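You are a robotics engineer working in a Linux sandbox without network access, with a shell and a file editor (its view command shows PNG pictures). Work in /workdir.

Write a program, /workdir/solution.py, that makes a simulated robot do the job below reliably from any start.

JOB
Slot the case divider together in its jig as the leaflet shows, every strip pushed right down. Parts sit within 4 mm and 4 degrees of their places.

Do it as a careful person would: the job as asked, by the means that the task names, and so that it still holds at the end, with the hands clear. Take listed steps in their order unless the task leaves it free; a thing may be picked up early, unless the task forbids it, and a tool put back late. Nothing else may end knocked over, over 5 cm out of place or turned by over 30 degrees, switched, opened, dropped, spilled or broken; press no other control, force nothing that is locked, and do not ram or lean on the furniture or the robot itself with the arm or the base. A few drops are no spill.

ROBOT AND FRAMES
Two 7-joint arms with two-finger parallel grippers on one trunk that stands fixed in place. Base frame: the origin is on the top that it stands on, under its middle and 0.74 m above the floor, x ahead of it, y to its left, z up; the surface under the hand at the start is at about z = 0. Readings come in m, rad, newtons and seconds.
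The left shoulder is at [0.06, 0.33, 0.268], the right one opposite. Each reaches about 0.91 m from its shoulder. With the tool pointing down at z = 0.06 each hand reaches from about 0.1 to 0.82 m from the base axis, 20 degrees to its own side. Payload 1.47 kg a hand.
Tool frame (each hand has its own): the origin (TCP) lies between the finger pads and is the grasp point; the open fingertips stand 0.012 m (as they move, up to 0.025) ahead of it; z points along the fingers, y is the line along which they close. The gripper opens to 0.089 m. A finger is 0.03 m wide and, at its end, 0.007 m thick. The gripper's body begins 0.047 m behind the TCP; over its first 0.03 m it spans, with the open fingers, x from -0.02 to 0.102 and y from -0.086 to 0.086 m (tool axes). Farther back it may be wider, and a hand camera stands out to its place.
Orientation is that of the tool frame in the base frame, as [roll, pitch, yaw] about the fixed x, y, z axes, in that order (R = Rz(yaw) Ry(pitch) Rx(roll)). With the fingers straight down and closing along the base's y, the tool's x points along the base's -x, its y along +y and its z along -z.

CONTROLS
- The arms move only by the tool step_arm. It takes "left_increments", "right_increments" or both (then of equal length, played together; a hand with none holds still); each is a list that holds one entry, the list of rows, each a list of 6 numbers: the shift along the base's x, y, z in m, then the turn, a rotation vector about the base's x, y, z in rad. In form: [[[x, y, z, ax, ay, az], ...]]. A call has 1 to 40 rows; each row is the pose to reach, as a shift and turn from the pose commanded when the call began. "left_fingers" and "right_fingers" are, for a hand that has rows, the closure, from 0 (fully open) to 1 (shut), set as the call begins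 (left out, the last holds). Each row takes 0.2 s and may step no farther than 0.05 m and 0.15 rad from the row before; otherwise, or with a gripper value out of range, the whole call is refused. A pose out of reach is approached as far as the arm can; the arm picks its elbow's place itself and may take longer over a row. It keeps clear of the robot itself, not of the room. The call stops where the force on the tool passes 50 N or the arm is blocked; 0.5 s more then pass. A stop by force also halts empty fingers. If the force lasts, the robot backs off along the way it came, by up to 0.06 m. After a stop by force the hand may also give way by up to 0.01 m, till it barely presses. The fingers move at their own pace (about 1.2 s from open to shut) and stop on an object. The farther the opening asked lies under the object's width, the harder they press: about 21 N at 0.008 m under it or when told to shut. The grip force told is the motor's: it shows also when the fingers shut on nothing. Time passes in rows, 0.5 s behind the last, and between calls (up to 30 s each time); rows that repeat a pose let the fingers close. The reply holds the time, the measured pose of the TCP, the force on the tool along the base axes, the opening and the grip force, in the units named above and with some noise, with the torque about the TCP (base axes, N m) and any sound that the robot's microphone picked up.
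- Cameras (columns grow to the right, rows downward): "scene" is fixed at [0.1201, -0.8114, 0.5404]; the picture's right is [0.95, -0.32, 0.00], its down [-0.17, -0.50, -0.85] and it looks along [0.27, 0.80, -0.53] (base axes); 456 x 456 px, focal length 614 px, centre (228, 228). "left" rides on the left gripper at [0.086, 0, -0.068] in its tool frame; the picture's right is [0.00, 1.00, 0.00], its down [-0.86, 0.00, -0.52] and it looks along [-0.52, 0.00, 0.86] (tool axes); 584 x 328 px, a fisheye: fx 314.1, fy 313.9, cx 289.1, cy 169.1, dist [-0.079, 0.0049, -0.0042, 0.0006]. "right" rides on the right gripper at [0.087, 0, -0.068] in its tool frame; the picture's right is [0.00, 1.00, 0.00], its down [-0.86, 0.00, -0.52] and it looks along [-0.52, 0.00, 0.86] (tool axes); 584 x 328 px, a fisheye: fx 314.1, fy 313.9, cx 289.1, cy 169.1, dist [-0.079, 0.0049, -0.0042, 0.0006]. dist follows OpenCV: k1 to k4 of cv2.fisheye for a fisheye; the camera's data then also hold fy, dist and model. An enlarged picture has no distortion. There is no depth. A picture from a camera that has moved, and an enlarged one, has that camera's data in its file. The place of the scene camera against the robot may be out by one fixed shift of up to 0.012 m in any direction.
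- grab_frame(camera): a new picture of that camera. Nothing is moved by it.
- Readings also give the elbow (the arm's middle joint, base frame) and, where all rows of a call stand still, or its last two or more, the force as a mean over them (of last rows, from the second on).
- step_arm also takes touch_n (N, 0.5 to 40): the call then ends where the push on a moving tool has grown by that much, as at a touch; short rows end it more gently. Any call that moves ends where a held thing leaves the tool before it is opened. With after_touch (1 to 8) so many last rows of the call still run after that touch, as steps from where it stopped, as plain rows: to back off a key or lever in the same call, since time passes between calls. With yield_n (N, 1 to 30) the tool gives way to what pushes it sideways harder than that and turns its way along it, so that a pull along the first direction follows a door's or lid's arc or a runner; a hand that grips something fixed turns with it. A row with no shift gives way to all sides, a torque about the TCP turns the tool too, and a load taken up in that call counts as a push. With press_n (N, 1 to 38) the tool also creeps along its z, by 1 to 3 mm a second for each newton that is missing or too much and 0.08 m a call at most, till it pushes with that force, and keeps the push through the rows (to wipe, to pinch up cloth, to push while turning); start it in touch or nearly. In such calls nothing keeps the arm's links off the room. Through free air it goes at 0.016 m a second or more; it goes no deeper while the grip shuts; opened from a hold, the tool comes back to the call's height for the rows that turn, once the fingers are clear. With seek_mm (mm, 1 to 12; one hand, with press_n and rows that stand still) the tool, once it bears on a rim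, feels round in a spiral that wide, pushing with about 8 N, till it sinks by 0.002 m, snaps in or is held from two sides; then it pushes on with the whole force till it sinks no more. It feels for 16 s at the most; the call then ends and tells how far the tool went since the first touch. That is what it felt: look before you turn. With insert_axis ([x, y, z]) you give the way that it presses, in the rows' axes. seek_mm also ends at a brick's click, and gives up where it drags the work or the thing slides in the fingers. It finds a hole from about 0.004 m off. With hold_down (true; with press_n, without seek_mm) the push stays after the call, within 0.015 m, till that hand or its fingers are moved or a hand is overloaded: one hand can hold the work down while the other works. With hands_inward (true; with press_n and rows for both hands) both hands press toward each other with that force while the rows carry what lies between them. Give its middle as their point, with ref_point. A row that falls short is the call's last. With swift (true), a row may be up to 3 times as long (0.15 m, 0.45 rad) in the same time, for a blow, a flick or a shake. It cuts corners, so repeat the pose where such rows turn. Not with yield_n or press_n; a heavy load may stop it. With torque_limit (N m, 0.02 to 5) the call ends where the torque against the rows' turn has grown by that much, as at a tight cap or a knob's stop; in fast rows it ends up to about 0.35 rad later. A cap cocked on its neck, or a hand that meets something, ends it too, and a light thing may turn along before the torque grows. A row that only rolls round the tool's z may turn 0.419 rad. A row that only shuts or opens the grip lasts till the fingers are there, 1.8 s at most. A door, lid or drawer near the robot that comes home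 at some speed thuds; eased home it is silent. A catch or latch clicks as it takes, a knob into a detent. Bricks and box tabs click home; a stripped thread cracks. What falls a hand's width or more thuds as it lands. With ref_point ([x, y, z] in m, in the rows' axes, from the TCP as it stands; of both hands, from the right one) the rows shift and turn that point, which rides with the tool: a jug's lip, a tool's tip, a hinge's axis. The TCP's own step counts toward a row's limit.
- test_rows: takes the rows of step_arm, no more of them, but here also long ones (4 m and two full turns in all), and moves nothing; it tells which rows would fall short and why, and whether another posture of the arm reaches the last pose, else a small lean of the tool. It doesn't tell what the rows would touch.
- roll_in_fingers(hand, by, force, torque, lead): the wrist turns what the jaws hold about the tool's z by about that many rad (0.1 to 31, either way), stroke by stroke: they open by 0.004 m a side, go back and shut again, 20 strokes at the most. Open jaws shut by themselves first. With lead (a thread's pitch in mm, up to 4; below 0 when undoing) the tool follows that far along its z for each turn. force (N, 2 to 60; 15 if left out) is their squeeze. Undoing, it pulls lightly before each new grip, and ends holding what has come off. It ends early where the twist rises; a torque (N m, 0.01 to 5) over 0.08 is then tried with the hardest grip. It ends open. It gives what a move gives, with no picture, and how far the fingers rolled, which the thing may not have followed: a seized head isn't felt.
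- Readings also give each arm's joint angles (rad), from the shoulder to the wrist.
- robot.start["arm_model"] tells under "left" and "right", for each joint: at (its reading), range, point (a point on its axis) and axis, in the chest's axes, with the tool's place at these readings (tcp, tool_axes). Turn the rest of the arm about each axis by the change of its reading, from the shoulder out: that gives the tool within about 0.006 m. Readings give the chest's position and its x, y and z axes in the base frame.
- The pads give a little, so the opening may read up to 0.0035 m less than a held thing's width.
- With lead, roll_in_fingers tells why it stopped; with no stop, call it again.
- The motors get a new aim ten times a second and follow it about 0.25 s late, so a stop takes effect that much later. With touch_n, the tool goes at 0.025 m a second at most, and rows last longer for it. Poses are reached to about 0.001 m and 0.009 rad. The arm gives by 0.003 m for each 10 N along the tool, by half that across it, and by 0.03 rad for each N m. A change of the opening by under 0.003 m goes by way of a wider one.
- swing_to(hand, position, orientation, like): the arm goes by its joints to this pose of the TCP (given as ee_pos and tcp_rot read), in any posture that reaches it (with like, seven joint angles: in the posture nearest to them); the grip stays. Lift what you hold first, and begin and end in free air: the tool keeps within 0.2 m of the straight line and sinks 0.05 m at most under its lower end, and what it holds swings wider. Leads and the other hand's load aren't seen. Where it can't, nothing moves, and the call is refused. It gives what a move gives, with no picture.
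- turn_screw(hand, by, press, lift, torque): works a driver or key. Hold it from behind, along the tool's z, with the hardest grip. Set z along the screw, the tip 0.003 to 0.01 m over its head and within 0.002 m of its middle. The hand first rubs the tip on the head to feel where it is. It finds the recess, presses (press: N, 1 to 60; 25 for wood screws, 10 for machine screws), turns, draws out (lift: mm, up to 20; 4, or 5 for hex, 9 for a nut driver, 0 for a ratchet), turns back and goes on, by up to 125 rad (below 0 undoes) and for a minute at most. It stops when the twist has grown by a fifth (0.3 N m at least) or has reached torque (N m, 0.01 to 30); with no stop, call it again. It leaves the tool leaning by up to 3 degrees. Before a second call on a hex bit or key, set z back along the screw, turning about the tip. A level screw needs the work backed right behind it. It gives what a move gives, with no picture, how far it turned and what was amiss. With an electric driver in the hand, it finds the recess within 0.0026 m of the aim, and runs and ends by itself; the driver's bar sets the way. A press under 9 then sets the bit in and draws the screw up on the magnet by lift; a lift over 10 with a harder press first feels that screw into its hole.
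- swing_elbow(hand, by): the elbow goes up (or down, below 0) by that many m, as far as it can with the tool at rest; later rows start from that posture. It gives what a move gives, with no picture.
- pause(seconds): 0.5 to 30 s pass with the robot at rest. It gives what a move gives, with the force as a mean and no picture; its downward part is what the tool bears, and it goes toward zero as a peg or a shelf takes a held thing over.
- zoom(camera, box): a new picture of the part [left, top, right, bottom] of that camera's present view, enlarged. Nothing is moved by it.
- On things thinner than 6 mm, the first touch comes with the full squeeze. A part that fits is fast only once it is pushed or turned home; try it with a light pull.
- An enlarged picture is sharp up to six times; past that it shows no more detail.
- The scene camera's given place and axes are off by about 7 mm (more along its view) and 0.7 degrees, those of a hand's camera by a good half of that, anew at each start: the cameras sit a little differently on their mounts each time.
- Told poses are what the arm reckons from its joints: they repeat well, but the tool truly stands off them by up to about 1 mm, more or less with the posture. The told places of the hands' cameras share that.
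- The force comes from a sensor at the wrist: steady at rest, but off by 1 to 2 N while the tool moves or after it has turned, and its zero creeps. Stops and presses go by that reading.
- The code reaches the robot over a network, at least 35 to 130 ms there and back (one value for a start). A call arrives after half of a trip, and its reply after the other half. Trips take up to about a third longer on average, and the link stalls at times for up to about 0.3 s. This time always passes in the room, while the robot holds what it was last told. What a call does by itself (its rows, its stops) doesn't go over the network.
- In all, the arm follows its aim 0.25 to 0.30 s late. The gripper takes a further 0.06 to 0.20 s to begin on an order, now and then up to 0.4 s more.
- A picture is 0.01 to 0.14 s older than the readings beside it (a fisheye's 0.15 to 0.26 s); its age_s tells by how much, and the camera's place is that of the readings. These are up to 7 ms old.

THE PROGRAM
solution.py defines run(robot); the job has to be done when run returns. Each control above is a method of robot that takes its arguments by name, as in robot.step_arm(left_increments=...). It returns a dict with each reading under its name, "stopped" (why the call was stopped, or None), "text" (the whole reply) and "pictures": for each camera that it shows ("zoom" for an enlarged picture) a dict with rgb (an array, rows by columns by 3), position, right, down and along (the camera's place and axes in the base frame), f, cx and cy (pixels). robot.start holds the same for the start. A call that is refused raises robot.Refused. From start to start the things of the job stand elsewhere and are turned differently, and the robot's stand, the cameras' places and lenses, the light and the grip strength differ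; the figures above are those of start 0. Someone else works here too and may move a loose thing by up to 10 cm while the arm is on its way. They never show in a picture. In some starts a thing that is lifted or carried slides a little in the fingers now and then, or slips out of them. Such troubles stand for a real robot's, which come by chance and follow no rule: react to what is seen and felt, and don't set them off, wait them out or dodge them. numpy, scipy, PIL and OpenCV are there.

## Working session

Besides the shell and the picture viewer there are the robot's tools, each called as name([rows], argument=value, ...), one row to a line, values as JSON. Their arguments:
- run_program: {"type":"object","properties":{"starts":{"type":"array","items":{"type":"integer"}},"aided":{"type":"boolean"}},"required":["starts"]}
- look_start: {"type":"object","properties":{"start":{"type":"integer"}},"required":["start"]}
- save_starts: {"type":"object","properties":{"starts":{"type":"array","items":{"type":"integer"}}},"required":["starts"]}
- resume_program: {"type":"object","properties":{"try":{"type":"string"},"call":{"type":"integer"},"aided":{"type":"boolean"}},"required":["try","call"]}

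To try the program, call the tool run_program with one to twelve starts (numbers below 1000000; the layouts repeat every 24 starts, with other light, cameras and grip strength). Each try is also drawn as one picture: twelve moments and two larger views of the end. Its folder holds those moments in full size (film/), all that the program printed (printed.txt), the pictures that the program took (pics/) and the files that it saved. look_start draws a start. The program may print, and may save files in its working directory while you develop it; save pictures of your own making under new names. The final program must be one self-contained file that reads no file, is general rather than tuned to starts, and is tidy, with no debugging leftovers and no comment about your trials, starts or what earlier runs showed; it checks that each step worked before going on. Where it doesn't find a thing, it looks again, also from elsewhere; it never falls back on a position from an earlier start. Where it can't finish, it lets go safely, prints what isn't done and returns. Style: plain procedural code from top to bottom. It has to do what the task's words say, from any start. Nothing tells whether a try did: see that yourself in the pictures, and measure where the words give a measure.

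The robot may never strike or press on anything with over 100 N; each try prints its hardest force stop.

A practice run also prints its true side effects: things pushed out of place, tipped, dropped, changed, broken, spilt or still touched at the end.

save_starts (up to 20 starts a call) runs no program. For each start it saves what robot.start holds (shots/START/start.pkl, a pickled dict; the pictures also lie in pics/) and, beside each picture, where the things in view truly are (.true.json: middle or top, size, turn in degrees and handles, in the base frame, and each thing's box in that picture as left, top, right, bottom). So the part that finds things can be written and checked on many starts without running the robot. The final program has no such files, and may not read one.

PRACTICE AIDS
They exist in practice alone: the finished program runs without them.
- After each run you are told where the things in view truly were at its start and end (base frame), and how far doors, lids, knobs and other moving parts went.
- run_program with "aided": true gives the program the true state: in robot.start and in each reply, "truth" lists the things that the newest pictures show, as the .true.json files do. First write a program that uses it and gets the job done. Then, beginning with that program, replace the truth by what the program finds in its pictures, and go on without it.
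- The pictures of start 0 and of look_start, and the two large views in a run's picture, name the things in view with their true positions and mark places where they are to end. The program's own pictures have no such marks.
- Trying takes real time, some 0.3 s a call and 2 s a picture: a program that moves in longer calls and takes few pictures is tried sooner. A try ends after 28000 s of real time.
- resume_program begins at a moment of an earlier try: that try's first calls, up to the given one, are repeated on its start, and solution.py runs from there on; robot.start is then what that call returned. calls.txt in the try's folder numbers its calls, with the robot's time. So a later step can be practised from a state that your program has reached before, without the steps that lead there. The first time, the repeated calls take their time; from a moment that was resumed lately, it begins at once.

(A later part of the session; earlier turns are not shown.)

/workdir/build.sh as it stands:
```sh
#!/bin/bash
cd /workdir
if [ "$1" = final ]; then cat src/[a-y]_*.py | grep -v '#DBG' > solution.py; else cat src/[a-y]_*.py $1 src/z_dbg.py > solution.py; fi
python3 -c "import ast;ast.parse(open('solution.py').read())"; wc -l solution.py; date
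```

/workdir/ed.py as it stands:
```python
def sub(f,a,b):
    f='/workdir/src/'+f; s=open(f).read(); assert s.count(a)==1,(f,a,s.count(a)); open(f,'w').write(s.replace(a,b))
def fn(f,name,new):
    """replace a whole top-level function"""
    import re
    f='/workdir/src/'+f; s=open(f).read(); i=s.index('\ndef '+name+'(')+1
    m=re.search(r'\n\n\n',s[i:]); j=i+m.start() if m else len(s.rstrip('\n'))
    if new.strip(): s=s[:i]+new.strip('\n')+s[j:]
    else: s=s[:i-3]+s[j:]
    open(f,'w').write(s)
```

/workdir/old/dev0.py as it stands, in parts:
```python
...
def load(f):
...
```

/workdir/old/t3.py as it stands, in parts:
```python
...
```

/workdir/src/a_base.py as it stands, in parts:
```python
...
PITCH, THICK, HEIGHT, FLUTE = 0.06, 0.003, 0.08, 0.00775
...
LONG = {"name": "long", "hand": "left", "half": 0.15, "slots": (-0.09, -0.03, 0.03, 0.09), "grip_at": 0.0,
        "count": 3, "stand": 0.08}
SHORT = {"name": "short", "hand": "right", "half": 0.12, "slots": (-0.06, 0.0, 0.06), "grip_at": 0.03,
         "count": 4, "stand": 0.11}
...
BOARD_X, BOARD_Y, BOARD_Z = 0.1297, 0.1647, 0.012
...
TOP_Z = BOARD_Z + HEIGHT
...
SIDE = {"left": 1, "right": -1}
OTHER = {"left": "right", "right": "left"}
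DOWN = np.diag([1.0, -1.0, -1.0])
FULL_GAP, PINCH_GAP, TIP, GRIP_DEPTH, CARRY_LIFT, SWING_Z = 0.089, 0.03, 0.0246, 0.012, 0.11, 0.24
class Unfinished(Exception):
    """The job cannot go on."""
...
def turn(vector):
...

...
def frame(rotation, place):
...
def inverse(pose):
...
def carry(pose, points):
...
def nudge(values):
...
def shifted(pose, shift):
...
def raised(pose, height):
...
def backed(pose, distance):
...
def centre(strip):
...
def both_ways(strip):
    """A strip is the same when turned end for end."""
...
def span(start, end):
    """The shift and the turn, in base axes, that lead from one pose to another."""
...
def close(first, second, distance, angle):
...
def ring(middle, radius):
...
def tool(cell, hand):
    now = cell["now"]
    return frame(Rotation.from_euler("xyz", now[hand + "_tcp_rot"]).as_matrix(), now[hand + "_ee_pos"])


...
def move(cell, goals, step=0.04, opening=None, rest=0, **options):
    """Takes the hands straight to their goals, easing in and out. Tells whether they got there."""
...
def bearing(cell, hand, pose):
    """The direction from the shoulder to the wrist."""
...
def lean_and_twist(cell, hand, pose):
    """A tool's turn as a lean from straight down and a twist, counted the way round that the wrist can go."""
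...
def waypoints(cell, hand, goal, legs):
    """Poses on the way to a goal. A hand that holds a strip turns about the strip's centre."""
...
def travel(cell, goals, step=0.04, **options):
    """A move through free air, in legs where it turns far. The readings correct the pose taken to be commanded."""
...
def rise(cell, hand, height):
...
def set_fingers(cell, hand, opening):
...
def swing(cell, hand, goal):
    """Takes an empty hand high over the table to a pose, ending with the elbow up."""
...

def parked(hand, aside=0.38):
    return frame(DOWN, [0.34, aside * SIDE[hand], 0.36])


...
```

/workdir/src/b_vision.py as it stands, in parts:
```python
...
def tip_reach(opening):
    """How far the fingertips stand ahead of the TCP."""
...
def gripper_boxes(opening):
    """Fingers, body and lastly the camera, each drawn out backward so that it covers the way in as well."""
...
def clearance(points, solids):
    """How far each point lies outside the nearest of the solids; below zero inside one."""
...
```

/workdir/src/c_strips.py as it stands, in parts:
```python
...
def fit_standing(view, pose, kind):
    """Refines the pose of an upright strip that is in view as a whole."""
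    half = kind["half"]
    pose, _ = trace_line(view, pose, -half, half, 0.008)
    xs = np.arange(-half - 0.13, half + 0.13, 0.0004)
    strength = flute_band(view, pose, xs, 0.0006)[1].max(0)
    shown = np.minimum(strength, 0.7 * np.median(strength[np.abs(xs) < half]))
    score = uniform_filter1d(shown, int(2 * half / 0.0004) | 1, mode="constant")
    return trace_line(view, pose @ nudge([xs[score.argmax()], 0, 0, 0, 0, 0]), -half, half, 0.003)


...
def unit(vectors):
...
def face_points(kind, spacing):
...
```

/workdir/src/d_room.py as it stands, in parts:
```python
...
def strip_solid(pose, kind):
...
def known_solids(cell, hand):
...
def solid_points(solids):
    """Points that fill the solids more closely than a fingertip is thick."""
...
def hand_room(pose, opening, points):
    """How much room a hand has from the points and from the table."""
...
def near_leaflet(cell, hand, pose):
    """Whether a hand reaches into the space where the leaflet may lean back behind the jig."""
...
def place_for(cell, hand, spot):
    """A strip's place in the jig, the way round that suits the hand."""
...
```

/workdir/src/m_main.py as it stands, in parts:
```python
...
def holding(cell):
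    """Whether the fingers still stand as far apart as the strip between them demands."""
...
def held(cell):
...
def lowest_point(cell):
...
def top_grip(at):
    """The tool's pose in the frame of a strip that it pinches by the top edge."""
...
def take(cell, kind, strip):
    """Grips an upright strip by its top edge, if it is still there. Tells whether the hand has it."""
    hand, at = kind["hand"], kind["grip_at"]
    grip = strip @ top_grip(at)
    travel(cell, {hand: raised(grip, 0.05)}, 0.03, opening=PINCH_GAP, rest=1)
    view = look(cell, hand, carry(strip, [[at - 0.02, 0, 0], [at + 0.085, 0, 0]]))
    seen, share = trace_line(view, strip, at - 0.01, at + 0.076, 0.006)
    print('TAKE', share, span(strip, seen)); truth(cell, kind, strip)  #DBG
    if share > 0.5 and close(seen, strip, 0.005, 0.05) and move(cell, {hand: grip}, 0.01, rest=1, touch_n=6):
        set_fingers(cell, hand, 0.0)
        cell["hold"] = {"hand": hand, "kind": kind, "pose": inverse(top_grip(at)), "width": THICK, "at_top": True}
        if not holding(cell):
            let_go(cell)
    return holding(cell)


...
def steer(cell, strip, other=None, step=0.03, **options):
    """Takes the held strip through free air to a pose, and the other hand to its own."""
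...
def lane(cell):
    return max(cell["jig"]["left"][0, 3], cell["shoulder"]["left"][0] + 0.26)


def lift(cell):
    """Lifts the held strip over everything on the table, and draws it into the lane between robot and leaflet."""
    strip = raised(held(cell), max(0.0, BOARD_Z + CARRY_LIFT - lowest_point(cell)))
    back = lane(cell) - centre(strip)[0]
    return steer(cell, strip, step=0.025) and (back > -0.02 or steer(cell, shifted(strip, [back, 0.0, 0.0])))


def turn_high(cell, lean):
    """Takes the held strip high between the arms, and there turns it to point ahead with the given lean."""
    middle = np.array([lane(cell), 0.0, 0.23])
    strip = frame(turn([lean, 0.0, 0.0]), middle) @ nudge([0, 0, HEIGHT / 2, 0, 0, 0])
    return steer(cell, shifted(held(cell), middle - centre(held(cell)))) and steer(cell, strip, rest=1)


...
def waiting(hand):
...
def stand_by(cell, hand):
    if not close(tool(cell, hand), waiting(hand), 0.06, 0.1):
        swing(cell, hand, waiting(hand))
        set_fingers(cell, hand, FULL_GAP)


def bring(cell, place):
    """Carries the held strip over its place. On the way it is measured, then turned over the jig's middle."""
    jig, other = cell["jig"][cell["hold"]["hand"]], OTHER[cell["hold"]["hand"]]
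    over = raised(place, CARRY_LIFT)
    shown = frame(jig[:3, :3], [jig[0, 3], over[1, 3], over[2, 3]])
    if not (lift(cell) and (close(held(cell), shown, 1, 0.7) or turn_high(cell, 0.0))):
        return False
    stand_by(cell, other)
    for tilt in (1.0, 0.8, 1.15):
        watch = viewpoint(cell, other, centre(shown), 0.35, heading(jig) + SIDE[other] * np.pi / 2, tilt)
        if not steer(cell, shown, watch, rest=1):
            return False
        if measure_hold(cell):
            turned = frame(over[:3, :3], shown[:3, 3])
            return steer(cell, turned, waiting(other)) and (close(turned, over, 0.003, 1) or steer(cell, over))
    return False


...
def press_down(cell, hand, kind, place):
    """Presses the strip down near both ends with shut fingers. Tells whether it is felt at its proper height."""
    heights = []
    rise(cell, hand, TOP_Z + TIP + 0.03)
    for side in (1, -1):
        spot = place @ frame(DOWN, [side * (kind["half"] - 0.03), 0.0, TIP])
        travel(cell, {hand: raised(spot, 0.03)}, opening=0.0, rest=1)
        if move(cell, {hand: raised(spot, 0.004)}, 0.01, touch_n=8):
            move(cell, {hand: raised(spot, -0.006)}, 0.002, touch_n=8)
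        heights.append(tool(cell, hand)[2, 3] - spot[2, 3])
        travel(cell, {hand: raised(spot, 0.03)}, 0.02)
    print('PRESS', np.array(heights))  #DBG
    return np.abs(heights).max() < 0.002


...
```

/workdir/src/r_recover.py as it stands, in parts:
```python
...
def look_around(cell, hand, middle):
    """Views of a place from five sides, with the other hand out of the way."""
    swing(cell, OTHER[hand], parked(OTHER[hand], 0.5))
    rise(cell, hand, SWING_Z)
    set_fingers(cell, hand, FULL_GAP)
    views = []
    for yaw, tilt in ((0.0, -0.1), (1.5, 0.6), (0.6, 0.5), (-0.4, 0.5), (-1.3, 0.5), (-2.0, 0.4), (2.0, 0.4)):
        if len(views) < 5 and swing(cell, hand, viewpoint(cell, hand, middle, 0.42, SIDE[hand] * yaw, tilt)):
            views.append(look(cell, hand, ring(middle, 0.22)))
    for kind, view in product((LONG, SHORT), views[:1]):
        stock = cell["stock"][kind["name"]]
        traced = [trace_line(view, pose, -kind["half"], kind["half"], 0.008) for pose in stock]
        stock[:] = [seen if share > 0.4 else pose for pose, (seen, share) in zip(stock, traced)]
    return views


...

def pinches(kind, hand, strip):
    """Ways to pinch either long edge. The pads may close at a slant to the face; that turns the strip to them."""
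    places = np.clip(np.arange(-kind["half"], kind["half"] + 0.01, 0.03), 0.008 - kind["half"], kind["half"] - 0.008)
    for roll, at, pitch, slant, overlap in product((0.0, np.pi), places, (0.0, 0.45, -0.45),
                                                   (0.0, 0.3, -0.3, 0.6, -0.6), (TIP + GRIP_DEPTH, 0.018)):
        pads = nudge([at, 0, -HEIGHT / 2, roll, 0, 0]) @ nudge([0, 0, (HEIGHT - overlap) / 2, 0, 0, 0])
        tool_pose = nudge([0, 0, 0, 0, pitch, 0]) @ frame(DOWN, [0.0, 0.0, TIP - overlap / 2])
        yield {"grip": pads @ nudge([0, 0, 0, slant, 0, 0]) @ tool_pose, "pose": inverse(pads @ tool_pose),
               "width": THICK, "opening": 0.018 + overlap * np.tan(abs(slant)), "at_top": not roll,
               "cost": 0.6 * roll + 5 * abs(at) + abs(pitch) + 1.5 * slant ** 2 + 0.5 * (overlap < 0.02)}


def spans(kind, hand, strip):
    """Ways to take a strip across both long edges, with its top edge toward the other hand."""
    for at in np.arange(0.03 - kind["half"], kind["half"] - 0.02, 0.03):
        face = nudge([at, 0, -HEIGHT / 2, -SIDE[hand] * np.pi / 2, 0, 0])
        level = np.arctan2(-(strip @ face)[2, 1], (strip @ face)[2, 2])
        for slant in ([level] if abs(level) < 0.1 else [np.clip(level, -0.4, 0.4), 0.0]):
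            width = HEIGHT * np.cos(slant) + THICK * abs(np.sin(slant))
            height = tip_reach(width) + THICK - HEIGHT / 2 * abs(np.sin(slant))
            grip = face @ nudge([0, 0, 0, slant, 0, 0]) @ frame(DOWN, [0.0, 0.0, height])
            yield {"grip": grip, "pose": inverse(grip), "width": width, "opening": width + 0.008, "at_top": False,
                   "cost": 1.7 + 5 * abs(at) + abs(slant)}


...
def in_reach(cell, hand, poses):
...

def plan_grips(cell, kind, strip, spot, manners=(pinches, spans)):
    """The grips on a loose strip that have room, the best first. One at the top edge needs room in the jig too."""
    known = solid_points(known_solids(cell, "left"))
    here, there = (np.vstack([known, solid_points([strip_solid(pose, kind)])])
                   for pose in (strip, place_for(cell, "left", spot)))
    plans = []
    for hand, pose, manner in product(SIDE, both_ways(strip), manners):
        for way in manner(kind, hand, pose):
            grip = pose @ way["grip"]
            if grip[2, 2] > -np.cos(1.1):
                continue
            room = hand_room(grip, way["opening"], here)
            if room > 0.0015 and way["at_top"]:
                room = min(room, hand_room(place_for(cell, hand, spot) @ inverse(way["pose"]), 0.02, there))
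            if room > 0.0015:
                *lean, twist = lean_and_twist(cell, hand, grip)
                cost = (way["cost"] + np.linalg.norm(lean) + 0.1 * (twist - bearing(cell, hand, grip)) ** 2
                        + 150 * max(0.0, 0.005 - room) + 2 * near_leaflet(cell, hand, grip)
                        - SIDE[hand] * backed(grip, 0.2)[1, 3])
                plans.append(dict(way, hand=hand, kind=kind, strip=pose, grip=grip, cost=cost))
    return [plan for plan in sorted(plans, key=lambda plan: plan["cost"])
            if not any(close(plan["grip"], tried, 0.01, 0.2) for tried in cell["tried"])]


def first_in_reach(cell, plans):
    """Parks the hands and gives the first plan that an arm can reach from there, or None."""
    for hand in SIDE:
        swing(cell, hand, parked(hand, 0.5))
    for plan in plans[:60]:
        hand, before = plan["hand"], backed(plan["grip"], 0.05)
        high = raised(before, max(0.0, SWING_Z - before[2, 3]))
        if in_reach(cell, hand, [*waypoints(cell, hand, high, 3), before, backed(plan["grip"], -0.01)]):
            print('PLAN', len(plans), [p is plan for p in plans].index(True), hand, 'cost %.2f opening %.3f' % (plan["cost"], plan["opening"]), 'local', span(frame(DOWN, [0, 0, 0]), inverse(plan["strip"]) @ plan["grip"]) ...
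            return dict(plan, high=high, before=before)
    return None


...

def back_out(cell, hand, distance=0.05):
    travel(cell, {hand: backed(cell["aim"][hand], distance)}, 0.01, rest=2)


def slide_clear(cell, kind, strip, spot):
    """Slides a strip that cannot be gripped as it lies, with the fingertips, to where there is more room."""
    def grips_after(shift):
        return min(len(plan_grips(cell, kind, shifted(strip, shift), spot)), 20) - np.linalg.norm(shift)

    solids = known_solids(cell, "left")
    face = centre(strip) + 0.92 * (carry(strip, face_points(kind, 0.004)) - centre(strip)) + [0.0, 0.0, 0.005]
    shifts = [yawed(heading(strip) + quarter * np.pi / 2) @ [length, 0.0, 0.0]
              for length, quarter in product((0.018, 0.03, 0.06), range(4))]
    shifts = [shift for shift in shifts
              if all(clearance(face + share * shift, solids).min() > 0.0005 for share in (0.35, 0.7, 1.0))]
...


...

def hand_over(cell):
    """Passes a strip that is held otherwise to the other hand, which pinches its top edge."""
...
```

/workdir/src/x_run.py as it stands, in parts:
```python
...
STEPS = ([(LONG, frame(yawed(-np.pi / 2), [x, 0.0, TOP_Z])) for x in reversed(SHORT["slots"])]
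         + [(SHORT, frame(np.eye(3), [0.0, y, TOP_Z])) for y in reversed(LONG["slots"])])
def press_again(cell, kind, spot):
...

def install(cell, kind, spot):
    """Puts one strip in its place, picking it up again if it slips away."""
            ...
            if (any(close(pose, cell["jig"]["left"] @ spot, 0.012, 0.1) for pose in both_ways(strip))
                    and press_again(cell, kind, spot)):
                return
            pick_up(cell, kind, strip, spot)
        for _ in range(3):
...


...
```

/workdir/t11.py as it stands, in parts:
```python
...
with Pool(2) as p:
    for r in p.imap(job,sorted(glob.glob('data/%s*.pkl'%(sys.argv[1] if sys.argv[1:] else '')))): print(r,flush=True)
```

View /workdir/runs/017_start6/film.png

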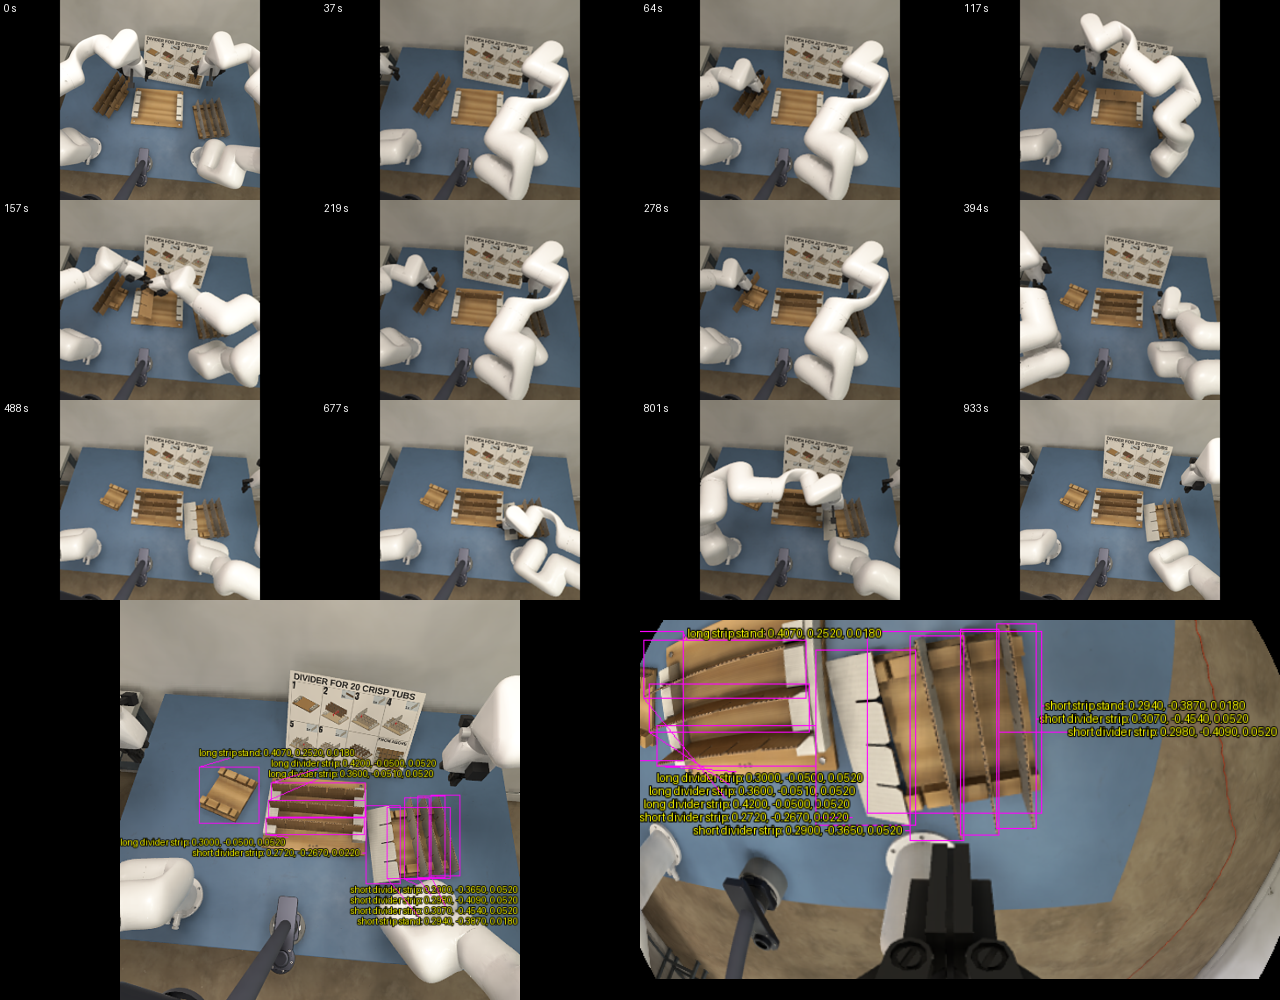

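```bash
cd /workdir && python3 - <<'E'
from ed import *
R='r_recover.py'
fn(R,'presses',''); fn(R,'slide_clear',''); fn(R,'go_in',''); fn(R,'back_out','')
fn(R,'pinches','''
def pinches(kind, hand, strip):
    """Ways to pinch either long edge. The pads may close at a slant to the face; that turns the strip to them."""
    end = kind["half"] - 0.008
    places = np.clip(np.arange(-kind["half"], kind["half"] + 0.01, 0.03), -end, end)
    aims = [*product(places, (0.0, 0.45, -0.45)), (end, 0.9), (-end, -0.9)]
    for roll, (at, pitch), slant, overlap in product((0.0, np.pi), aims, np.linspace(-0.9, 0.9, 7),
                                                     (TIP + GRIP_DEPTH, 0.018)):
        pads = nudge([at, 0, -HEIGHT / 2, roll, 0, 0]) @ nudge([0, 0, (HEIGHT - overlap) / 2, 0, 0, 0])
        tool_pose = nudge([0, 0, 0, 0, pitch, 0]) @ frame(DOWN, [0.0, 0.0, TIP - overlap / 2])
        yield {"grip": pads @ nudge([0, 0, 0, slant, 0, 0]) @ tool_pose, "pose": inverse(pads @ tool_pose),
               "width": THICK, "opening": 0.018 + overlap * np.tan(abs(slant)), "ready": not roll and abs(pitch) < 0.5,
               "cost": 5 * abs(at) + abs(pitch) + 1.5 * slant ** 2 + 3 * slant ** 4 + 0.5 * (overlap < 0.02)}
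''')
sub(R,'np.clip(level, -0.4, 0.4)','np.clip(level, -0.3, 0.3)')
sub(R,'''"at_top": False,
                   "cost": 1.7 + 5 * abs(at) + abs(slant)}''','''"ready": False,
                   "cost": 1.1 + 5 * abs(at) + 2 * abs(slant)}''')
fn(R,'plan_grips','''
def strain(cell, hand, pose):
    """How far a pose takes the wrist from the middle of its range."""
    *lean, twist = lean_and_twist(cell, hand, pose)
    return np.linalg.norm(lean) ** 2 + 0.1 * (twist - bearing(cell, hand, pose)) ** 2


def plan_grips(cell, kind, strip, spot):
    """The grips on a loose strip that have room, the best first. One that is to slot it in needs room there too."""
    known = solid_points(known_solids(cell, "left"))
    here, there = (np.vstack([known, solid_points([strip_solid(pose, kind)])])
                   for pose in (strip, place_for(cell, "left", spot)))
    plans = []
    for hand, pose, manner in product(SIDE, both_ways(strip), (pinches, spans)):
        for way in manner(kind, hand, pose):
            grip = pose @ way["grip"]
            room = hand_room(grip, way["opening"], here) if grip[2, 2] < -np.cos(1.15) else 0.0
            if room > 0.0015 and not any(close(grip, tried, 0.01, 0.2) for tried in cell["tried"]):
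                home = place_for(cell, hand, spot) @ inverse(way["pose"])
                ready = way["ready"] and hand_room(home, 0.02, there) > 0.002
                cost = (way["cost"] + strain(cell, hand, grip) + 0.6 * (not ready) + 150 * max(0.0, 0.005 - room)
                        + 2 * near_leaflet(cell, hand, grip) - SIDE[hand] * backed(grip, 0.2)[1, 3])
                plans.append(dict(way, hand=hand, kind=kind, strip=pose, grip=grip, ready=ready, cost=cost))
    return sorted(plans, key=lambda plan: plan["cost"])
''')
fn(R,'first_in_reach','''
def choose_grip(cell, kind, strip, spot):
    """Parks the hands and gives the best grip that an arm can reach from there."""
    for hand in SIDE:
        go_high(cell, hand, parked(hand, 0.5))
    plans = plan_grips(cell, kind, strip, spot)
    for plan in plans[:80]:
        hand, before = plan["hand"], backed(plan["grip"], 0.05)
        high = raised(before, max(0.0, SWING_Z - before[2, 3]))
        if in_reach(cell, hand, [*waypoints(cell, hand, high, 3), before, backed(plan["grip"], -0.01)]):
            print('PLAN', len(plans), [p is plan for p in plans].index(True), hand, 'cost %.2f opening %.3f' % (plan["cost"], plan["opening"]), 'local', span(frame(DOWN, [0, 0, 0]), inverse(plan["strip"]) @ plan["grip"]).round(3), 'lean', lean_and_twist(cell, hand, plan["grip"]).round(2))  #DBG
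            return dict(plan, high=high, before=before)
    raise Unfinished(f"a {kind['name']} strip lies where the fingers cannot get at it")


def way_out(cell):
    """The first shift for a strip just gripped, such that it rubs least on its neighbours as it rises."""
    def rubbing(shift):
        path = [share * shift for share in (0.2, 0.5, 1.0)] + [shift + [0.0, 0.0, z] for z in (0.015, 0.03, 0.05)]
        by_strip = sum(np.maximum(0.005 - clearance(face + step, solids), 0).max() for step in path)
        by_hand = sum(max(0.003 - hand_room(shifted(grip, step), hold["width"], known), 0) for step in path)
        return by_strip + 5 * by_hand - 0.1 * shift[2]

    hold = cell["hold"]
    grip, solids = tool(cell, hold["hand"]), known_solids(cell, hold["hand"])
    face = np.vstack([carry(pose, face_points(hold["kind"], 0.005)) for pose in (hold["strip"], held(cell))])
    known = solid_points(solids)
    ways = np.vstack([-grip[:3, 2], UP, ring(UP, 0.25), ring(UP, 0.7)])
    return min(0.04 * unit(ways), key=rubbing)
''')
fn(R,'pick_up','''
def pick_up(cell, plan):
    """Grips a loose strip as it lies, stopping at any touch on the way, and draws it out. No grip is tried twice."""
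    hand = plan["hand"]
    cell["tried"].append(plan["grip"])
    if (travel(cell, {hand: plan["high"]}, opening=plan["opening"])
            and travel(cell, {hand: plan["before"]}, 0.01, touch_n=6)
            and move(cell, {hand: plan["grip"]}, 0.01, rest=1, touch_n=6)):
        if plan["width"] > THICK:
            if not move(cell, {hand: backed(plan["grip"], -0.014)}, 0.001, touch_n=3):
                move(cell, {hand: backed(tool(cell, hand), tip_reach(plan["width"]) - tip_reach(plan["opening"]))})
            plan["pose"] = inverse(tool(cell, hand)) @ plan["strip"]
            set_fingers(cell, hand, plan["width"] - 0.012)
        else:
            travel(cell, {hand: plan["grip"]}, opening=0.0, rest=9, yield_n=3)
        cell["hold"] = plan
    shift = way_out(cell) if holding(cell) else -0.05 * plan["grip"][:3, 2]
    print('OUT', shift)  #DBG
    travel(cell, {hand: shifted(cell["aim"][hand], shift)}, 0.005, rest=2, touch_n=15)
    if holding(cell):
        cell["tried"].clear()
''')
fn(R,'hand_over','''
def meeting(cell):
    """A pose between the arms for the held strip, and the other hand's grip on it, that are easy on both wrists."""
    hold = cell["hold"]
    giver, giving, options = hold["hand"], inverse(hold["pose"]), []
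    obstacle = solid_points([(giving, gripper_boxes(hold["width"] + 0.02))])
    for way, aside in product(both_ways(np.eye(4)), (0.0, PITCH, -PITCH)):
        grip = top_grip(hold["kind"]["grip_at"] + aside)
        room = clearance(obstacle, [(way @ grip, gripper_boxes(PINCH_GAP))]).min()
        across = SIDE[giver] * span(backed(way @ grip, 0.2), backed(giving, 0.2))[:3]
        level = Rotation.align_vectors([[0.0, 1.0, 0.0]], [across])[0].as_matrix()
        for roll in np.arange(0, 2 * np.pi, 0.1):
            strip = aloft(cell, turn([0.0, roll, 0.0]) @ level)
            cost = strain(cell, giver, strip @ giving) + strain(cell, OTHER[giver], strip @ way @ grip)
            options.append((cost + 10 * abs(aside) + 500 * max(0.0, 0.02 - room), strip, way, grip))
    return min(options, key=lambda option: option[0])[1:]


def hand_over(cell):
    """Passes a strip that is held otherwise to the other hand, which pinches its top edge."""
    hold = cell["hold"]
    giver, taker = hold["hand"], OTHER[hold["hand"]]
    strip, way, grip = meeting(cell)
    if not (lift(cell) and turn_high(cell, strip)):
        return
    goal = held(cell) @ way @ grip
    if (travel(cell, {taker: backed(goal, 0.08)}, opening=PINCH_GAP) and holding(cell)
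            and move(cell, {taker: goal}, 0.01, rest=1, touch_n=6)):
        set_fingers(cell, taker, 0.0)
        cell["hold"] = dict(hold, hand=taker, pose=inverse(grip), width=THICK, ready=True)
        if not holding(cell):
            cell["hold"] = hold
    free = OTHER[cell["hold"]["hand"]]
    print('HANDOVER', free == giver)  #DBG
    set_fingers(cell, free, hold["width"] + 0.02 if free == giver else PINCH_GAP)
    travel(cell, {free: backed(cell["aim"][free], 0.1)}, 0.01, rest=2)
    go_high(cell, free, parked(free))
''')
sub(R,'    swing(cell, OTHER[hand], parked(OTHER[hand], 0.5))','    go_high(cell, OTHER[hand], parked(OTHER[hand], 0.5))')
sub('a_base.py','''def parked(hand''','''def go_high(cell, hand, goal):
    """Takes an empty hand out of the way, in a straight line if the arm cannot swing there."""
    if not swing(cell, hand, goal):
        travel(cell, {hand: goal})


def parked(hand''')
sub('a_base.py','DOWN = np.diag([1.0, -1.0, -1.0])','UP, DOWN = np.array([0.0, 0.0, 1.0]), np.diag([1.0, -1.0, -1.0])')
M='m_main.py'
sub(M,'"at_top": True','"ready": True')
sub(M,'        swing(cell, hand, waiting(hand))','        go_high(cell, hand, waiting(hand))')
fn(M,'lift','''
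def lift(cell):
    """Lifts the held strip over everything on the table, and draws it into the lane between robot and leaflet."""
    hand = cell["hold"]["hand"]
    strip = raised(held(cell), max(0.0, BOARD_Z + CARRY_LIFT - lowest_point(cell)))
    back = max(lane(cell) - centre(strip)[0], cell["shoulder"][hand][0] + 0.16 - backed(tool(cell, hand), 0.2)[0, 3])
    return steer(cell, strip, step=0.025) and (back > -0.02 or steer(cell, shifted(strip, [back, 0.0, 0.0])))


def aloft(cell, rotation):
    """A strip's pose high between the arms, where it is free to turn any way."""
    return frame(rotation, [lane(cell), 0.0, 0.26]) @ nudge([0, 0, HEIGHT / 2, 0, 0, 0])
''')
fn(M,'turn_high','''
def turn_high(cell, strip):
    """Takes the held strip up and across to a pose, and only then turns it."""
    across = (centre(strip) - centre(held(cell))) * [0, 1, 1]
    return steer(cell, shifted(held(cell), across)) and steer(cell, strip, rest=1)
''')
sub(M,'turn_high(cell, 0.0)','turn_high(cell, aloft(cell, np.eye(3)))')
sub(M,'''    rise(cell, hand, TOP_Z + TIP + 0.03)''','''    rise(cell, hand, TOP_Z + TIP + 0.04)''')
sub(M,'raised(spot, 0.03)}, opening=0.0','raised(spot, 0.04)}, opening=0.0')
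sub(M,'raised(spot, 0.03)}, 0.02)','raised(spot, 0.04)}, 0.02)')
X='x_run.py'
sub(X,'''def install(''','''def settle(cell, kind, spot):
    """Presses home a strip that is nearly in its place. If it stays high, the others are pressed down first."""
    if press_again(cell, kind, spot):
        return True
    for step in cell["placed"]:
        press_again(cell, *step)
    return press_again(cell, kind, spot)


def install(''')
sub(X,'''and press_again(cell, kind, spot)):
                return
            pick_up(cell, kind, strip, spot)''','''and settle(cell, kind, spot)):
                return
            pick_up(cell, choose_grip(cell, kind, strip, spot))''')
s=open('src/x_run.py').read().replace('"at_top"','"ready"'); open('src/x_run.py','w').write(s)
E
grep -n at_top src/*; cat > t12.py <<'E'
from t3 import *
import os
for f in sorted(glob.glob('data/%s*.pkl'%(sys.argv[1] if sys.argv[1:] else ''))):
    if re.search(r'start12_[3-7]|start6_(2[3-9]|3)',f): continue
    V,S,kn,mid,T,cell=pickle.load(open(f,'rb')); kind=LONG if kn=='long' else SHORT
    sc,pose=max(pickle.load(open('cand/'+os.path.basename(f),'rb')),key=lambda c:c[0])
    if pose[2,2]>0.99: continue
    cell.update(tried=[],hold=None); cell.setdefault('shoulder',{h:np.array([.06,.33*SIDE[h],.268]) for h in SIDE})
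    t0=time.time(); P=plan_grips(cell,kind,pose,STEPS[len(cell['placed'])][1]); t1=time.time()
    s='%s %d n%d t%.1f'%(f[5:-4],np.degrees(np.arccos(pose[2,2])),len(P),t1-t0)
    if P:
        p=P[0]; g=inverse(p['pose']); cell['hold']=p; h=p['hand']
        cell['now']={h+'_ee_pos':p['grip'][:3,3],h+'_tcp_rot':Rotation.from_matrix(p['grip'][:3,:3]).as_euler('xyz')}
        s+=' %s c%.1f w%.2f at %.2f z%s slant %.1f lean %s'%(h[0],p['cost'],p['width'],g[0,3],g[:3,2].round(1),np.linalg.norm(span(p['grip']@p['pose'],p['strip'])[3:]),lean_and_twist(cell,h,p['grip'])[[0,1,3]].round(1))
        s+=' out %s t%.1f'%((way_out(cell)*25)[:2].round(1),time.time()-t1); t1=time.time()
        if not p['ready']:
            st,way,grip=meeting(cell); s+=' meet %s %s t%.1f'%(lean_and_twist(cell,h,st@g)[[0,1,3]].round(1),lean_and_twist(cell,OTHER[h],st@way@grip)[[0,1,3]].round(1),time.time()-t1)
    print(re.sub(r' +',' ',s))
E
python3 t12.py
```

```text
011_start10 91 n28 t1.7 r c3.0 w0.00 at 0.00 z[0. 0. 1.] slant 0.6 lean [-0.9 -0.1 0.1] out [0.2 0.2] t0.6 meet [1.5 0.1 0.4] [-1.6 -0.1 -0.3] t0.2
011_start17 43 n250 t2.3 l c0.8 w0.00 at -0.14 z[ 0. -0. -1.] slant 0.3 lean [-0.4 0.2 -0.4] out [-0.2 0.2] t0.4
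011_start19 89 n142 t1.2 r c1.9 w0.08 at 0.00 z[ 0. 1. -0.] slant 0.0 lean [ 0. 0. -0.] out [0. 0.] t0.4 meet [0.7 0.2 0.3] [-0.8 -0.2 0.3] t0.1
011_start3 51 n248 t1.7 r c0.8 w0.00 at 0.03 z[ 0. -0. -1.] slant 0.3 lean [ 0.6 -0. -0. ] out [0.4 0.4] t0.5
017_start0_345 90 n46 t1.7 r c1.5 w0.08 at 0.00 z[0. 1. 0.] slant 0.0 lean [ 0. -0. 0.] out [0. 0.] t0.5 meet [0.7 0.2 0.3] [-0.8 -0.2 0.3] t0.2
017_start0_86 89 n102 t2.2 l c1.7 w0.08 at 0.00 z[ 0. -1. -0.] slant 0.0 lean [ 0. -0. 0.1] out [0. 0.] t0.6 meet [-0.7 0.1 -0.2] [ 0.8 -0.2 -0.2] t0.2
017_start12_171 28 n292 t2.4 r c0.6 w0.00 at 0.11 z[ 0. -0. -1.] slant 0.3 lean [-0.2 0. -0.2] out [0. 0.] t0.4
017_start12_234 44 n118 t2.5 r c0.8 w0.00 at 0.11 z[ 0. -0. -1.] slant 0.3 lean [-0.5 -0. 0. ] out [0. 0.] t0.5
017_start12_246 44 n108 t2.5 r c0.8 w0.00 at 0.11 z[ 0. -0. -1.] slant 0.3 lean [-0.5 -0. 0. ] out [0. 0.] t0.5
017_start1_285 21 n426 t2.8 r c0.6 w0.00 at -0.11 z[ 0. -0. -1.] slant 0.3 lean [-0.1 -0. -0. ] out [-0. -0.6] t0.5
017_start1_340 60 n32 t2.6 r c2.1 w0.00 at 0.11 z[ 0. -0. -1.] slant 0.6 lean [-0.5 0. -0. ] out [0. 0.] t0.5
017_start1_59 89 n18 t2.2 r c1.9 w0.08 at 0.00 z[ 0. 1. -0.] slant 0.0 lean [-0. -0. -0.2] out [0. 0.] t0.5 meet [0.7 0.1 0.2] [-0.8 -0.2 0.2] t0.1
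017_start2_107 44 n538 t2.4 l c0.1 w0.00 at 0.00 z[ 0. -0. -1.] slant 0.3 lean [-0.5 -0. 0. ] out [-0. -0.2] t0.5
017_start2_84 48 n482 t2.0 l c0.5 w0.00 at 0.00 z[ 0. -0. -1.] slant 0.3 lean [-0.6 0. 0. ] out [-0.2 -0.2] t0.5
017_start4_243 11 n1372 t3.2 r c0.0 w0.00 at 0.03 z[ 0. -0. -1.] slant 0.0 lean [-0. -0.2 0.1] out [-0. -0.6] t0.4
017_start4_255 11 n1366 t3.2 r c0.0 w0.00 at 0.03 z[ 0. -0. -1.] slant 0.0 lean [-0. -0.2 0.1] out [-0. -0.6] t0.4
017_start4_310 24 n338 t2.6 r c0.6 w0.00 at -0.11 z[ 0. -0. -1.] slant 0.3 lean [-0.1 -0. 0.1] out [-0.4 -0.4] t0.5
017_start4_86 87 n250 t1.6 r c1.8 w0.00 at 0.00 z[ 0. -0. -1.] slant 0.6 lean [ 1. -0.2 0.2] out [-0.6 0. ] t0.5
017_start4_98 89 n238 t1.4 r c1.9 w0.00 at 0.03 z[ 0. -0. -1.] slant 0.6 lean [ 1. -0.2 0.2] out [-0.2 0.2] t0.5
017_start5_142 41 n286 t2.2 r c0.8 w0.00 at 0.11 z[ 0. -0. -1.] slant 0.3 lean [-0.4 0.1 -0.1] out [-0.2 0.2] t0.5
017_start5_224 102 n108 t2.0 r c1.8 w0.08 at 0.03 z[ 0. 1. -0.] slant 0.0 lean [-0.1 0.3 -0.4] out [-0.2 -0.2] t0.5 meet [ 0.7 -0.2 -0.4] [-0.8 0.3 -3.5] t0.1
017_start5_293 38 n316 t2.5 r c0.7 w0.00 at 0.11 z[ 0. -0. -1.] slant 0.3 lean [-0.4 0.1 -0.1] out [0.2 0. ] t0.5
017_start6_214 113 n2 t1.9 r c2.5 w0.08 at -0.09 z[ 0. 1. -0.] slant 0.0 lean [-0.4 -0.1 0.1] out [0. 0.] t0.5 meet [0.7 0.2 0.4] [-0.8 -0.3 0.4] t0.2
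017_start6_406 120 n4 t1.9 r c5.3 w0.00 at -0.04 z[0.4 0. 0.9] slant 0.9 lean [ 0.2 -0.4 0.1] out [0. 0.] t0.5 meet [ 1.5 -0.1 -1.2] [-1.3 -0.2 1.3] t0.2
017_start6_60 88 n356 t2.4 r c2.3 w0.08 at 0.00 z[ 0. 1. -0.] slant 0.0 lean [ 0. 0. -1.6] out [0. 0.] t0.6 meet [0.7 0.1 0.2] [-0.8 -0.2 0.2] t0.2
017_start7_155 88 n236 t1.9 l c1.7 w0.08 at 0.00 z[ 0. -1. -0.] slant 0.0 lean [-0. 0. 0.3] out [0. 0.] t0.6 meet [-0.7 0.1 -0.2] [ 0.8 -0.2 -0.2] t0.2
017_start7_224 42 n242 t2.5 r c1.2 w0.00 at 0.09 z[ 0. -0. -1.] slant 0.3 lean [-0.4 0.1 -0. ] out [0. 0.] t0.5
017_start7_236 42 n240 t2.6 r c1.2 w0.00 at 0.09 z[ 0. -0. -1.] slant 0.3 lean [-0.4 0.1 -0. ] out [0. 0.] t0.5
017_start7_57 88 n12 t2.4 l c2.3 w0.08 at -0.06 z[ 0. -1. -0.] slant 0.0 lean [-0. 0. 0.1] out [0. 0.] t0.7 meet [-0.7 0.2 -0.4] [ 0.7 -0.3 -0.4] t0.2
021_start45_a 89 n4 t2.4 l c2.5 w0.08 at -0.12 z[ 0. -1. -0.] slant 0.0 lean [-0. -0. -0.] out [-0. -0.6] t0.7 meet [-0.7 0.2 -0.4] [ 0.7 -0.3 -0.4] t0.2
021_start45_b 88 n4 t2.5 l c2.6 w0.08 at -0.12 z[ 0. -1. -0.] slant 0.0 lean [-0. -0. -0.] out [-0. -0.6] t0.6 meet [-0.7 0.2 -0.4] [ 0.7 -0.3 -0.4] t0.1
022_start45_56 88 n18 t2.6 l c2.0 w0.08 at 0.00 z[ 0. -1. -0.] slant 0.0 lean [-0. -0. -0.] out [0. 0.] t0.6 meet [-0.7 0.1 -0.2] [ 0.8 -0.2 -0.2] t0.1
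```

```bash
cd /workdir && python3 - <<'E'
from ed import *
R='r_recover.py'
sub(R,'''        yield {"grip": pads @''','''        depth = overlap * np.cos(pitch) + 0.032 * np.sin(abs(pitch))
        yield {"grip": pads @''')
sub(R,'0.018 + overlap * np.tan','0.018 + depth * np.tan')
sub(R,'** 2 + 0.1 * (twist','** 2 + 0.15 * (twist')
sub(R,'cost + 10 * abs(aside)','cost + 3 * abs(aside)')
E
python3 t12.py 017_start6; python3 t12.py 017_start5; grep DUMP runs/017_start{2,6,12}/log.txt | cut -c1-50 | head -20; python3 mkresume.py 017_start6:200 017_start12:286 017_start2:70; ./build.sh r1.py
```

```text
017_start6_214 113 n2 t2.3 r c2.6 w0.08 at -0.09 z[ 0. 1. -0.] slant 0.0 lean [-0.4 -0.1 0.1] out [0. 0.] t0.5 meet [0.7 0.2 0.4] [-0.8 -0.3 0.4] t0.2
017_start6_406 120 n2 t2.0 l c7.7 w0.00 at -0.12 z[0.8 0. 0.6] slant 0.9 lean [ 0.2 -0.9 0. ] out [0. 0.] t0.5 meet [-1.2 -0. 1.5] [ 1. -0.1 1.6] t0.1
017_start6_60 88 n386 t2.2 r c2.6 w0.08 at 0.00 z[ 0. 1. -0.] slant 0.0 lean [ 0. 0. -1.6] out [0. 0.] t0.5 meet [0.7 0.1 0.2] [-0.8 -0.2 0.2] t0.1
017_start5_142 41 n296 t2.4 r c0.8 w0.00 at 0.11 z[ 0. -0. -1.] slant 0.3 lean [-0.4 0.1 -0.1] out [-0.2 0.2] t0.5
017_start5_224 102 n122 t1.9 r c1.8 w0.08 at 0.03 z[ 0. 1. -0.] slant 0.0 lean [-0.1 0.3 -0.4] out [-0.2 -0.2] t0.5 meet [ 0.7 -0.2 -0.4] [-0.8 0.3 -3.5] t0.1
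017_start5_293 38 n330 t2.3 r c0.7 w0.00 at 0.11 z[ 0. -0. -1.] slant 0.3 lean [-0.4 0.1 -0.1] out [0.2 0. ] t0.5
runs/017_start2/log.txt:[71] DUMP long [0.321  0.1
runs/017_start2/log.txt:[93] DUMP long [0.3256 0.1
runs/017_start2/log.txt:[196] DUMP short [ 0.3417 
runs/017_start2/log.txt:[252] DUMP short [ 0.3124 
runs/017_start2/log.txt:[307] DUMP short [ 0.3188 
runs/017_start6/log.txt:[47] DUMP long [ 0.4201 -0
runs/017_start6/log.txt:[144] DUMP long [0.3602 0.
runs/017_start6/log.txt:[201] DUMP short [ 0.3059 
runs/017_start6/log.txt:[225] DUMP short [ 0.2741 
runs/017_start6/log.txt:[249] DUMP short [ 0.2771 
runs/017_start6/log.txt:[273] DUMP short [ 0.2792 
runs/017_start6/log.txt:[297] DUMP short [ 0.2781 
runs/017_start6/log.txt:[321] DUMP short [ 0.2761 
runs/017_start6/log.txt:[348] DUMP short [ 0.2765 
runs/017_start6/log.txt:[374] DUMP short [ 0.2756 
runs/017_start6/log.txt:[393] DUMP short [ 0.2736 
runs/017_start12/log.txt:[158] DUMP short [ 0.3586
runs/017_start12/log.txt:[221] DUMP short [ 0.3596
runs/017_start12/log.txt:[286] DUMP short [ 0.362 
runs/017_start12/log.txt:[345] DUMP short [ 0.36  
1397 solution.py
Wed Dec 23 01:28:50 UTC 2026Traceback (most recent call last):
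  File "/workdir/mkresume.py", line 9, in <module>
    cell,kind,mid=pickle.load(open(fs[0],'rb'))
                                   ~~^^^
IndexError: list index out of range
```

```bash
cd /workdir && cat > t13.py <<'E'
from t3 import *
for nm in ('017_start6_406','017_start6_214'):
  V,S,kn,mid,T,cell=pickle.load(open(f'data/{nm}.pkl','rb')); kind=SHORT
  sc,strip=max(pickle.load(open(f'cand/{nm}.pkl','rb')),key=lambda c:c[0])
  S=known_solids(cell,'left')+[strip_solid(strip,kind)]
  print(nm,[len(b) for p,b in S])
  for pose in both_ways(strip):
    for way in pinches(kind,'right',pose):
        g=pose@way['grip']; G=inverse(way['pose'])
        if abs(G[0,2])>0.7 and g[2,2]<-np.cos(1.3) and g[2,0]>0:
            r=[hand_room(g,way['opening'],solid_points([s])) for s in S]
            print(G[:3,3].round(3),round(way['opening'],3),lean_and_twist(cell,'right',g).round(1),(np.array(r)*1000).round(0))
V,S,kn,mid,T,cell=pickle.load(open(f'data/017_start5_224.pkl','rb'))
sc,strip=max(pickle.load(open(f'cand/017_start5_224.pkl','rb')),key=lambda c:c[0])
hold=plan_grips(cell,kind,strip,STEPS[4][1])[0]
obstacle = solid_points([(inverse(hold['pose']), gripper_boxes(hold["width"] + 0.02))])
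for way, aside in product(both_ways(np.eye(4)), (0.0, PITCH, -PITCH)):
    grip = top_grip(hold["kind"]["grip_at"] + aside)
    print(way[0,0],aside,clearance(obstacle, [(way @ grip, gripper_boxes(PINCH_GAP))]).min())
E
python3 t13.py | sed 's/  */ /g'
```

```text
017_start6_406 [19, 3, 3, 1, 1, 1, 1, 1, 1, 1]
[-0.117 -0. -0.066] 0.078 [ 0.2 -0.9 0. 0. ] [ 8. -2. 8. 8. 8. 8. 8. 8. 8. 7.]
[-0.124 -0. -0.081] 0.064 [ 0.2 -0.9 0. 0. ] [10. 3. 10. 10. 10. 10. 10. 10. 10. 5.]
[-0.117 -0. -0.066] 0.051 [ 0.4 -0.9 0. -0.1] [-2. -3. -2. -2. -2. -2. -2. -2. -2. -2.]
[-0.124 -0. -0.081] 0.043 [ 0.4 -0.9 0. -0.1] [ 9. -1. 9. 9. 9. 9. 9. 9. 9. 5.]
[-0.117 -0. -0.066] 0.033 [ 0.6 -0.9 0. -0.3] [-5. -5. -5. -5. -5. -5. -5. -5. -5. -5.]
[-0.124 -0. -0.081] 0.029 [ 0.6 -0.9 0. -0.3] [ 5. -2. 5. 5. 5. 5. 5. 5. 5. 5.]
[-0.117 -0. -0.066] 0.018 [ 0.8 -1. 0. -0.4] [-14. -14. -14. -14. -14. -14. -14. -14. -14. -14.]
[-0.124 -0. -0.081] 0.018 [ 0.8 -1. 0. -0.4] [-6. -6. -6. -6. -6. -6. -6. -6. -6. -6.]
[-0.117 -0. -0.066] 0.018 [ 0.6 1.1 0. -2.5] [-11. -11. -11. -11. -11. -11. -11. -15. -11. -11.]
[-0.124 -0. -0.081] 0.018 [ 0.6 1.1 0. -2.5] [ -4. -4. -4. -4. -4. -4. -4. -15. -4. -4.]
[-0.117 -0. -0.066] 0.033 [ 0.4 1. 0. -2.7] [-2. -5. -2. -2. -2. -2. -5. -2. -2. -2.]
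[-0.124 -0. -0.081] 0.029 [ 0.4 1. 0. -2.7] [ 8. -3. 8. 8. 8. 8. 7. 8. 8. 7.]
[-0.117 -0. -0.066] 0.051 [ 0.2 0.9 0. -2.8] [-0. -5. -0. -0. -0. -0. -0. -0. -0. -0.]
[-0.124 -0. -0.081] 0.043 [ 0.2 0.9 0. -2.8] [10. -3. 10. 10. 10. 10. 7. 10. 10. 5.]
[-0.117 -0. -0.066] 0.078 [ 0. 0.9 0. -3. ] [ 1. -2. 9. -10. 9. 9. 8. 9. 9. 7.]
[-0.124 -0. -0.081] 0.064 [ 0. 0.9 0. -3. ] [10. 0. 10. -3. 10. 10. 10. 10. 10. 5.]
017_start6_214 [19, 3, 3, 1, 1, 1, 1, 1, 1, 1]
[-0.117 -0. -0.066] 0.078 [ 0.2 -0.9 0. -0.1] [-4. -4. -4. -4. -4. -4. -4. -4. -4. -4.]
[-0.124 -0. -0.081] 0.064 [ 0.2 -0.9 0. -0.1] [ 5. -2. 5. 5. 5. 5. 5. 5. 5. 5.]
[-0.117 -0. -0.066] 0.051 [ 0.5 -1. 0. -0.2] [-10. -10. -10. -10. -10. -10. -10. -10. -10. -10.]
[-0.124 -0. -0.081] 0.043 [ 0.5 -1. 0. -0.2] [-0. -1. -0. -0. -0. -0. -0. -0. -0. -0.]
[-0.117 -0. -0.066] 0.033 [ 0.7 -1. 0. -0.4] [-19. -19. -19. -19. -19. -19. -19. -19. -19. -19.]
[-0.124 -0. -0.081] 0.029 [ 0.7 -1. 0. -0.4] [-11. -11. -11. -11. -11. -11. -11. -11. -11. -11.]
[-0.117 -0. -0.014] 0.078 [-0.8 1. 0. 2.6] [-48. -48. -48. -48. -48. -48. -48. -48. -48. -48.]
[-0.124 -0. 0.001] 0.064 [-0.8 1. 0. 2.6] [-44. -44. -44. -44. -44. -44. -44. -44. -44. -44.]
[-0.117 -0. -0.066] 0.018 [ 0.7 1.1 0. -2.4] [-10. -10. -10. -10. -10. -10. -10. -22. -10. -10.]
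[-0.124 -0. -0.081] 0.018 [ 0.7 1.1 0. -2.4] [ -4. -4. -4. -4. -4. -4. -4. -15. -11. -4.]
[-0.117 -0. -0.066] 0.033 [ 0.5 1. 0. -2.6] [-3. -3. -3. -3. -3. -3. -3. -3. -3. -3.]
[-0.124 -0. -0.081] 0.029 [ 0.5 1. 0. -2.6] [ 6. -1. 6. 6. 6. 6. 6. 5. 6. 6.]
[-0.117 -0. -0.066] 0.051 [ 0.3 0.9 0. -2.8] [ 1. -4. 1. 1. 1. 1. 1. 1. 1. 1.]
[-0.124 -0. -0.081] 0.043 [ 0.3 0.9 0. -2.8] [10. -3. 10. 10. 10. 10. 7. 10. 10. 5.]
[-0.117 -0. -0.066] 0.078 [ 0.1 0.9 0. -2.9] [ 5. -3. 8. -4. 8. 8. 2. 8. 8. 7.]
[-0.124 -0. -0.081] 0.064 [ 0.1 0.9 0. -2.9] [10. -2. 10. 8. 10. 10. 4. 10. 10. 5.]
1.0 0.0 -0.006930000000000023
1.0 0.06 0.006999999999999992
1.0 -0.06 0.006999999999999999
-1.0 0.0 0.007000000000000006
-1.0 0.06 0.046
-1.0 -0.06 -0.0069300000000000195
```

```bash
cd /workdir && python3 - <<'E'
from ed import *
R='r_recover.py'
sub(R,'''    end = kind["half"] - 0.008
    places = np.clip(np.arange(-kind["half"], kind["half"] + 0.01, 0.03), -end, end)
    aims = [*product(places, (0.0, 0.45, -0.45)), (end, 0.9), (-end, -0.9)]
    for roll, (at, pitch), slant, overlap in product((0.0, np.pi), aims, np.linspace(-0.9, 0.9, 7),
                                                     (TIP + GRIP_DEPTH, 0.018)):
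''','''    half = kind["half"]
    places = np.r_[np.arange(0.03 - half, half - 0.02, 0.03), half - 0.008, 0.008 - half, half + 0.002, -0.002 - half]
    for roll, at, pitch, slant, overlap in product((0.0, np.pi), places, np.linspace(-0.9, 0.9, 5),
                                                   np.linspace(-0.9, 0.9, 7), (TIP + GRIP_DEPTH, 0.018)):
''')
sub(R,'''               "width": THICK, "opening": 0.018 + depth * np.tan(abs(slant)), "ready": not roll and abs(pitch) < 0.5,
               "cost": 5 * abs(at) + abs(pitch) + 1.5 * slant ** 2 + 3 * slant ** 4 + 0.5 * (overlap < 0.02)}''',
'''               "width": THICK, "opening": 0.018 + depth * np.tan(abs(slant)),
               "ready": not roll and abs(pitch) < 0.5 and abs(at) < half,
               "cost": (5 * abs(at) + (abs(at) > half) + abs(pitch) + 1.5 * slant ** 2 + 3 * slant ** 4
                        + 0.5 * (overlap < 0.02))}''')
sub(R,'500 * max(0.0, 0.02 - room)','10 * (room < 0.005)')
E
python3 t12.py 017_start6;  python3 t12.py 017_start5_224; python3 mkresume.py 017_start6:201 017_start6:297 017_start12:286 017_start12:221 017_start2:71; ./build.sh r1.py
```

```text
017_start6_214 113 n12 t3.4 r c2.6 w0.08 at -0.09 z[ 0. 1. -0.] slant 0.0 lean [-0.4 -0.1 0.1] out [0. 0.] t0.5 meet [0.7 0.2 0.4] [-0.8 -0.3 0.4] t0.2
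017_start6_406 120 n34 t3.4 r c4.2 w0.00 at 0.13 z[-0.4 0. 0.9] slant 0.3 lean [ 0.7 -0.4 -3.2] out [-0.4 -0.4] t0.5 meet [1.5 0. 1.2] [-1.2 0.2 -1.3] t0.2
017_start6_60 88 n444 t3.6 r c2.6 w0.08 at 0.00 z[ 0. 1. -0.] slant 0.0 lean [ 0. 0. -1.6] out [0. 0.] t0.6 meet [0.7 0.1 0.2] [-0.8 -0.2 0.2] t0.1
017_start5_224 102 n214 t3.5 r c1.8 w0.08 at 0.03 z[ 0. 1. -0.] slant 0.0 lean [-0.1 0.3 -0.4] out [-0.2 -0.2] t0.5 meet [0.8 0.1 0.2] [-0.8 -0.2 0.2] t0.2
017_start6 cell201.pkl 400.2
017_start6 cell297.pkl 631.6
017_start12 cell286.pkl 560.7
017_start12 cell221.pkl 428.3
017_start2 cell71.pkl 126.0
1398 solution.py
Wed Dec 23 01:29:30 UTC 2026
```

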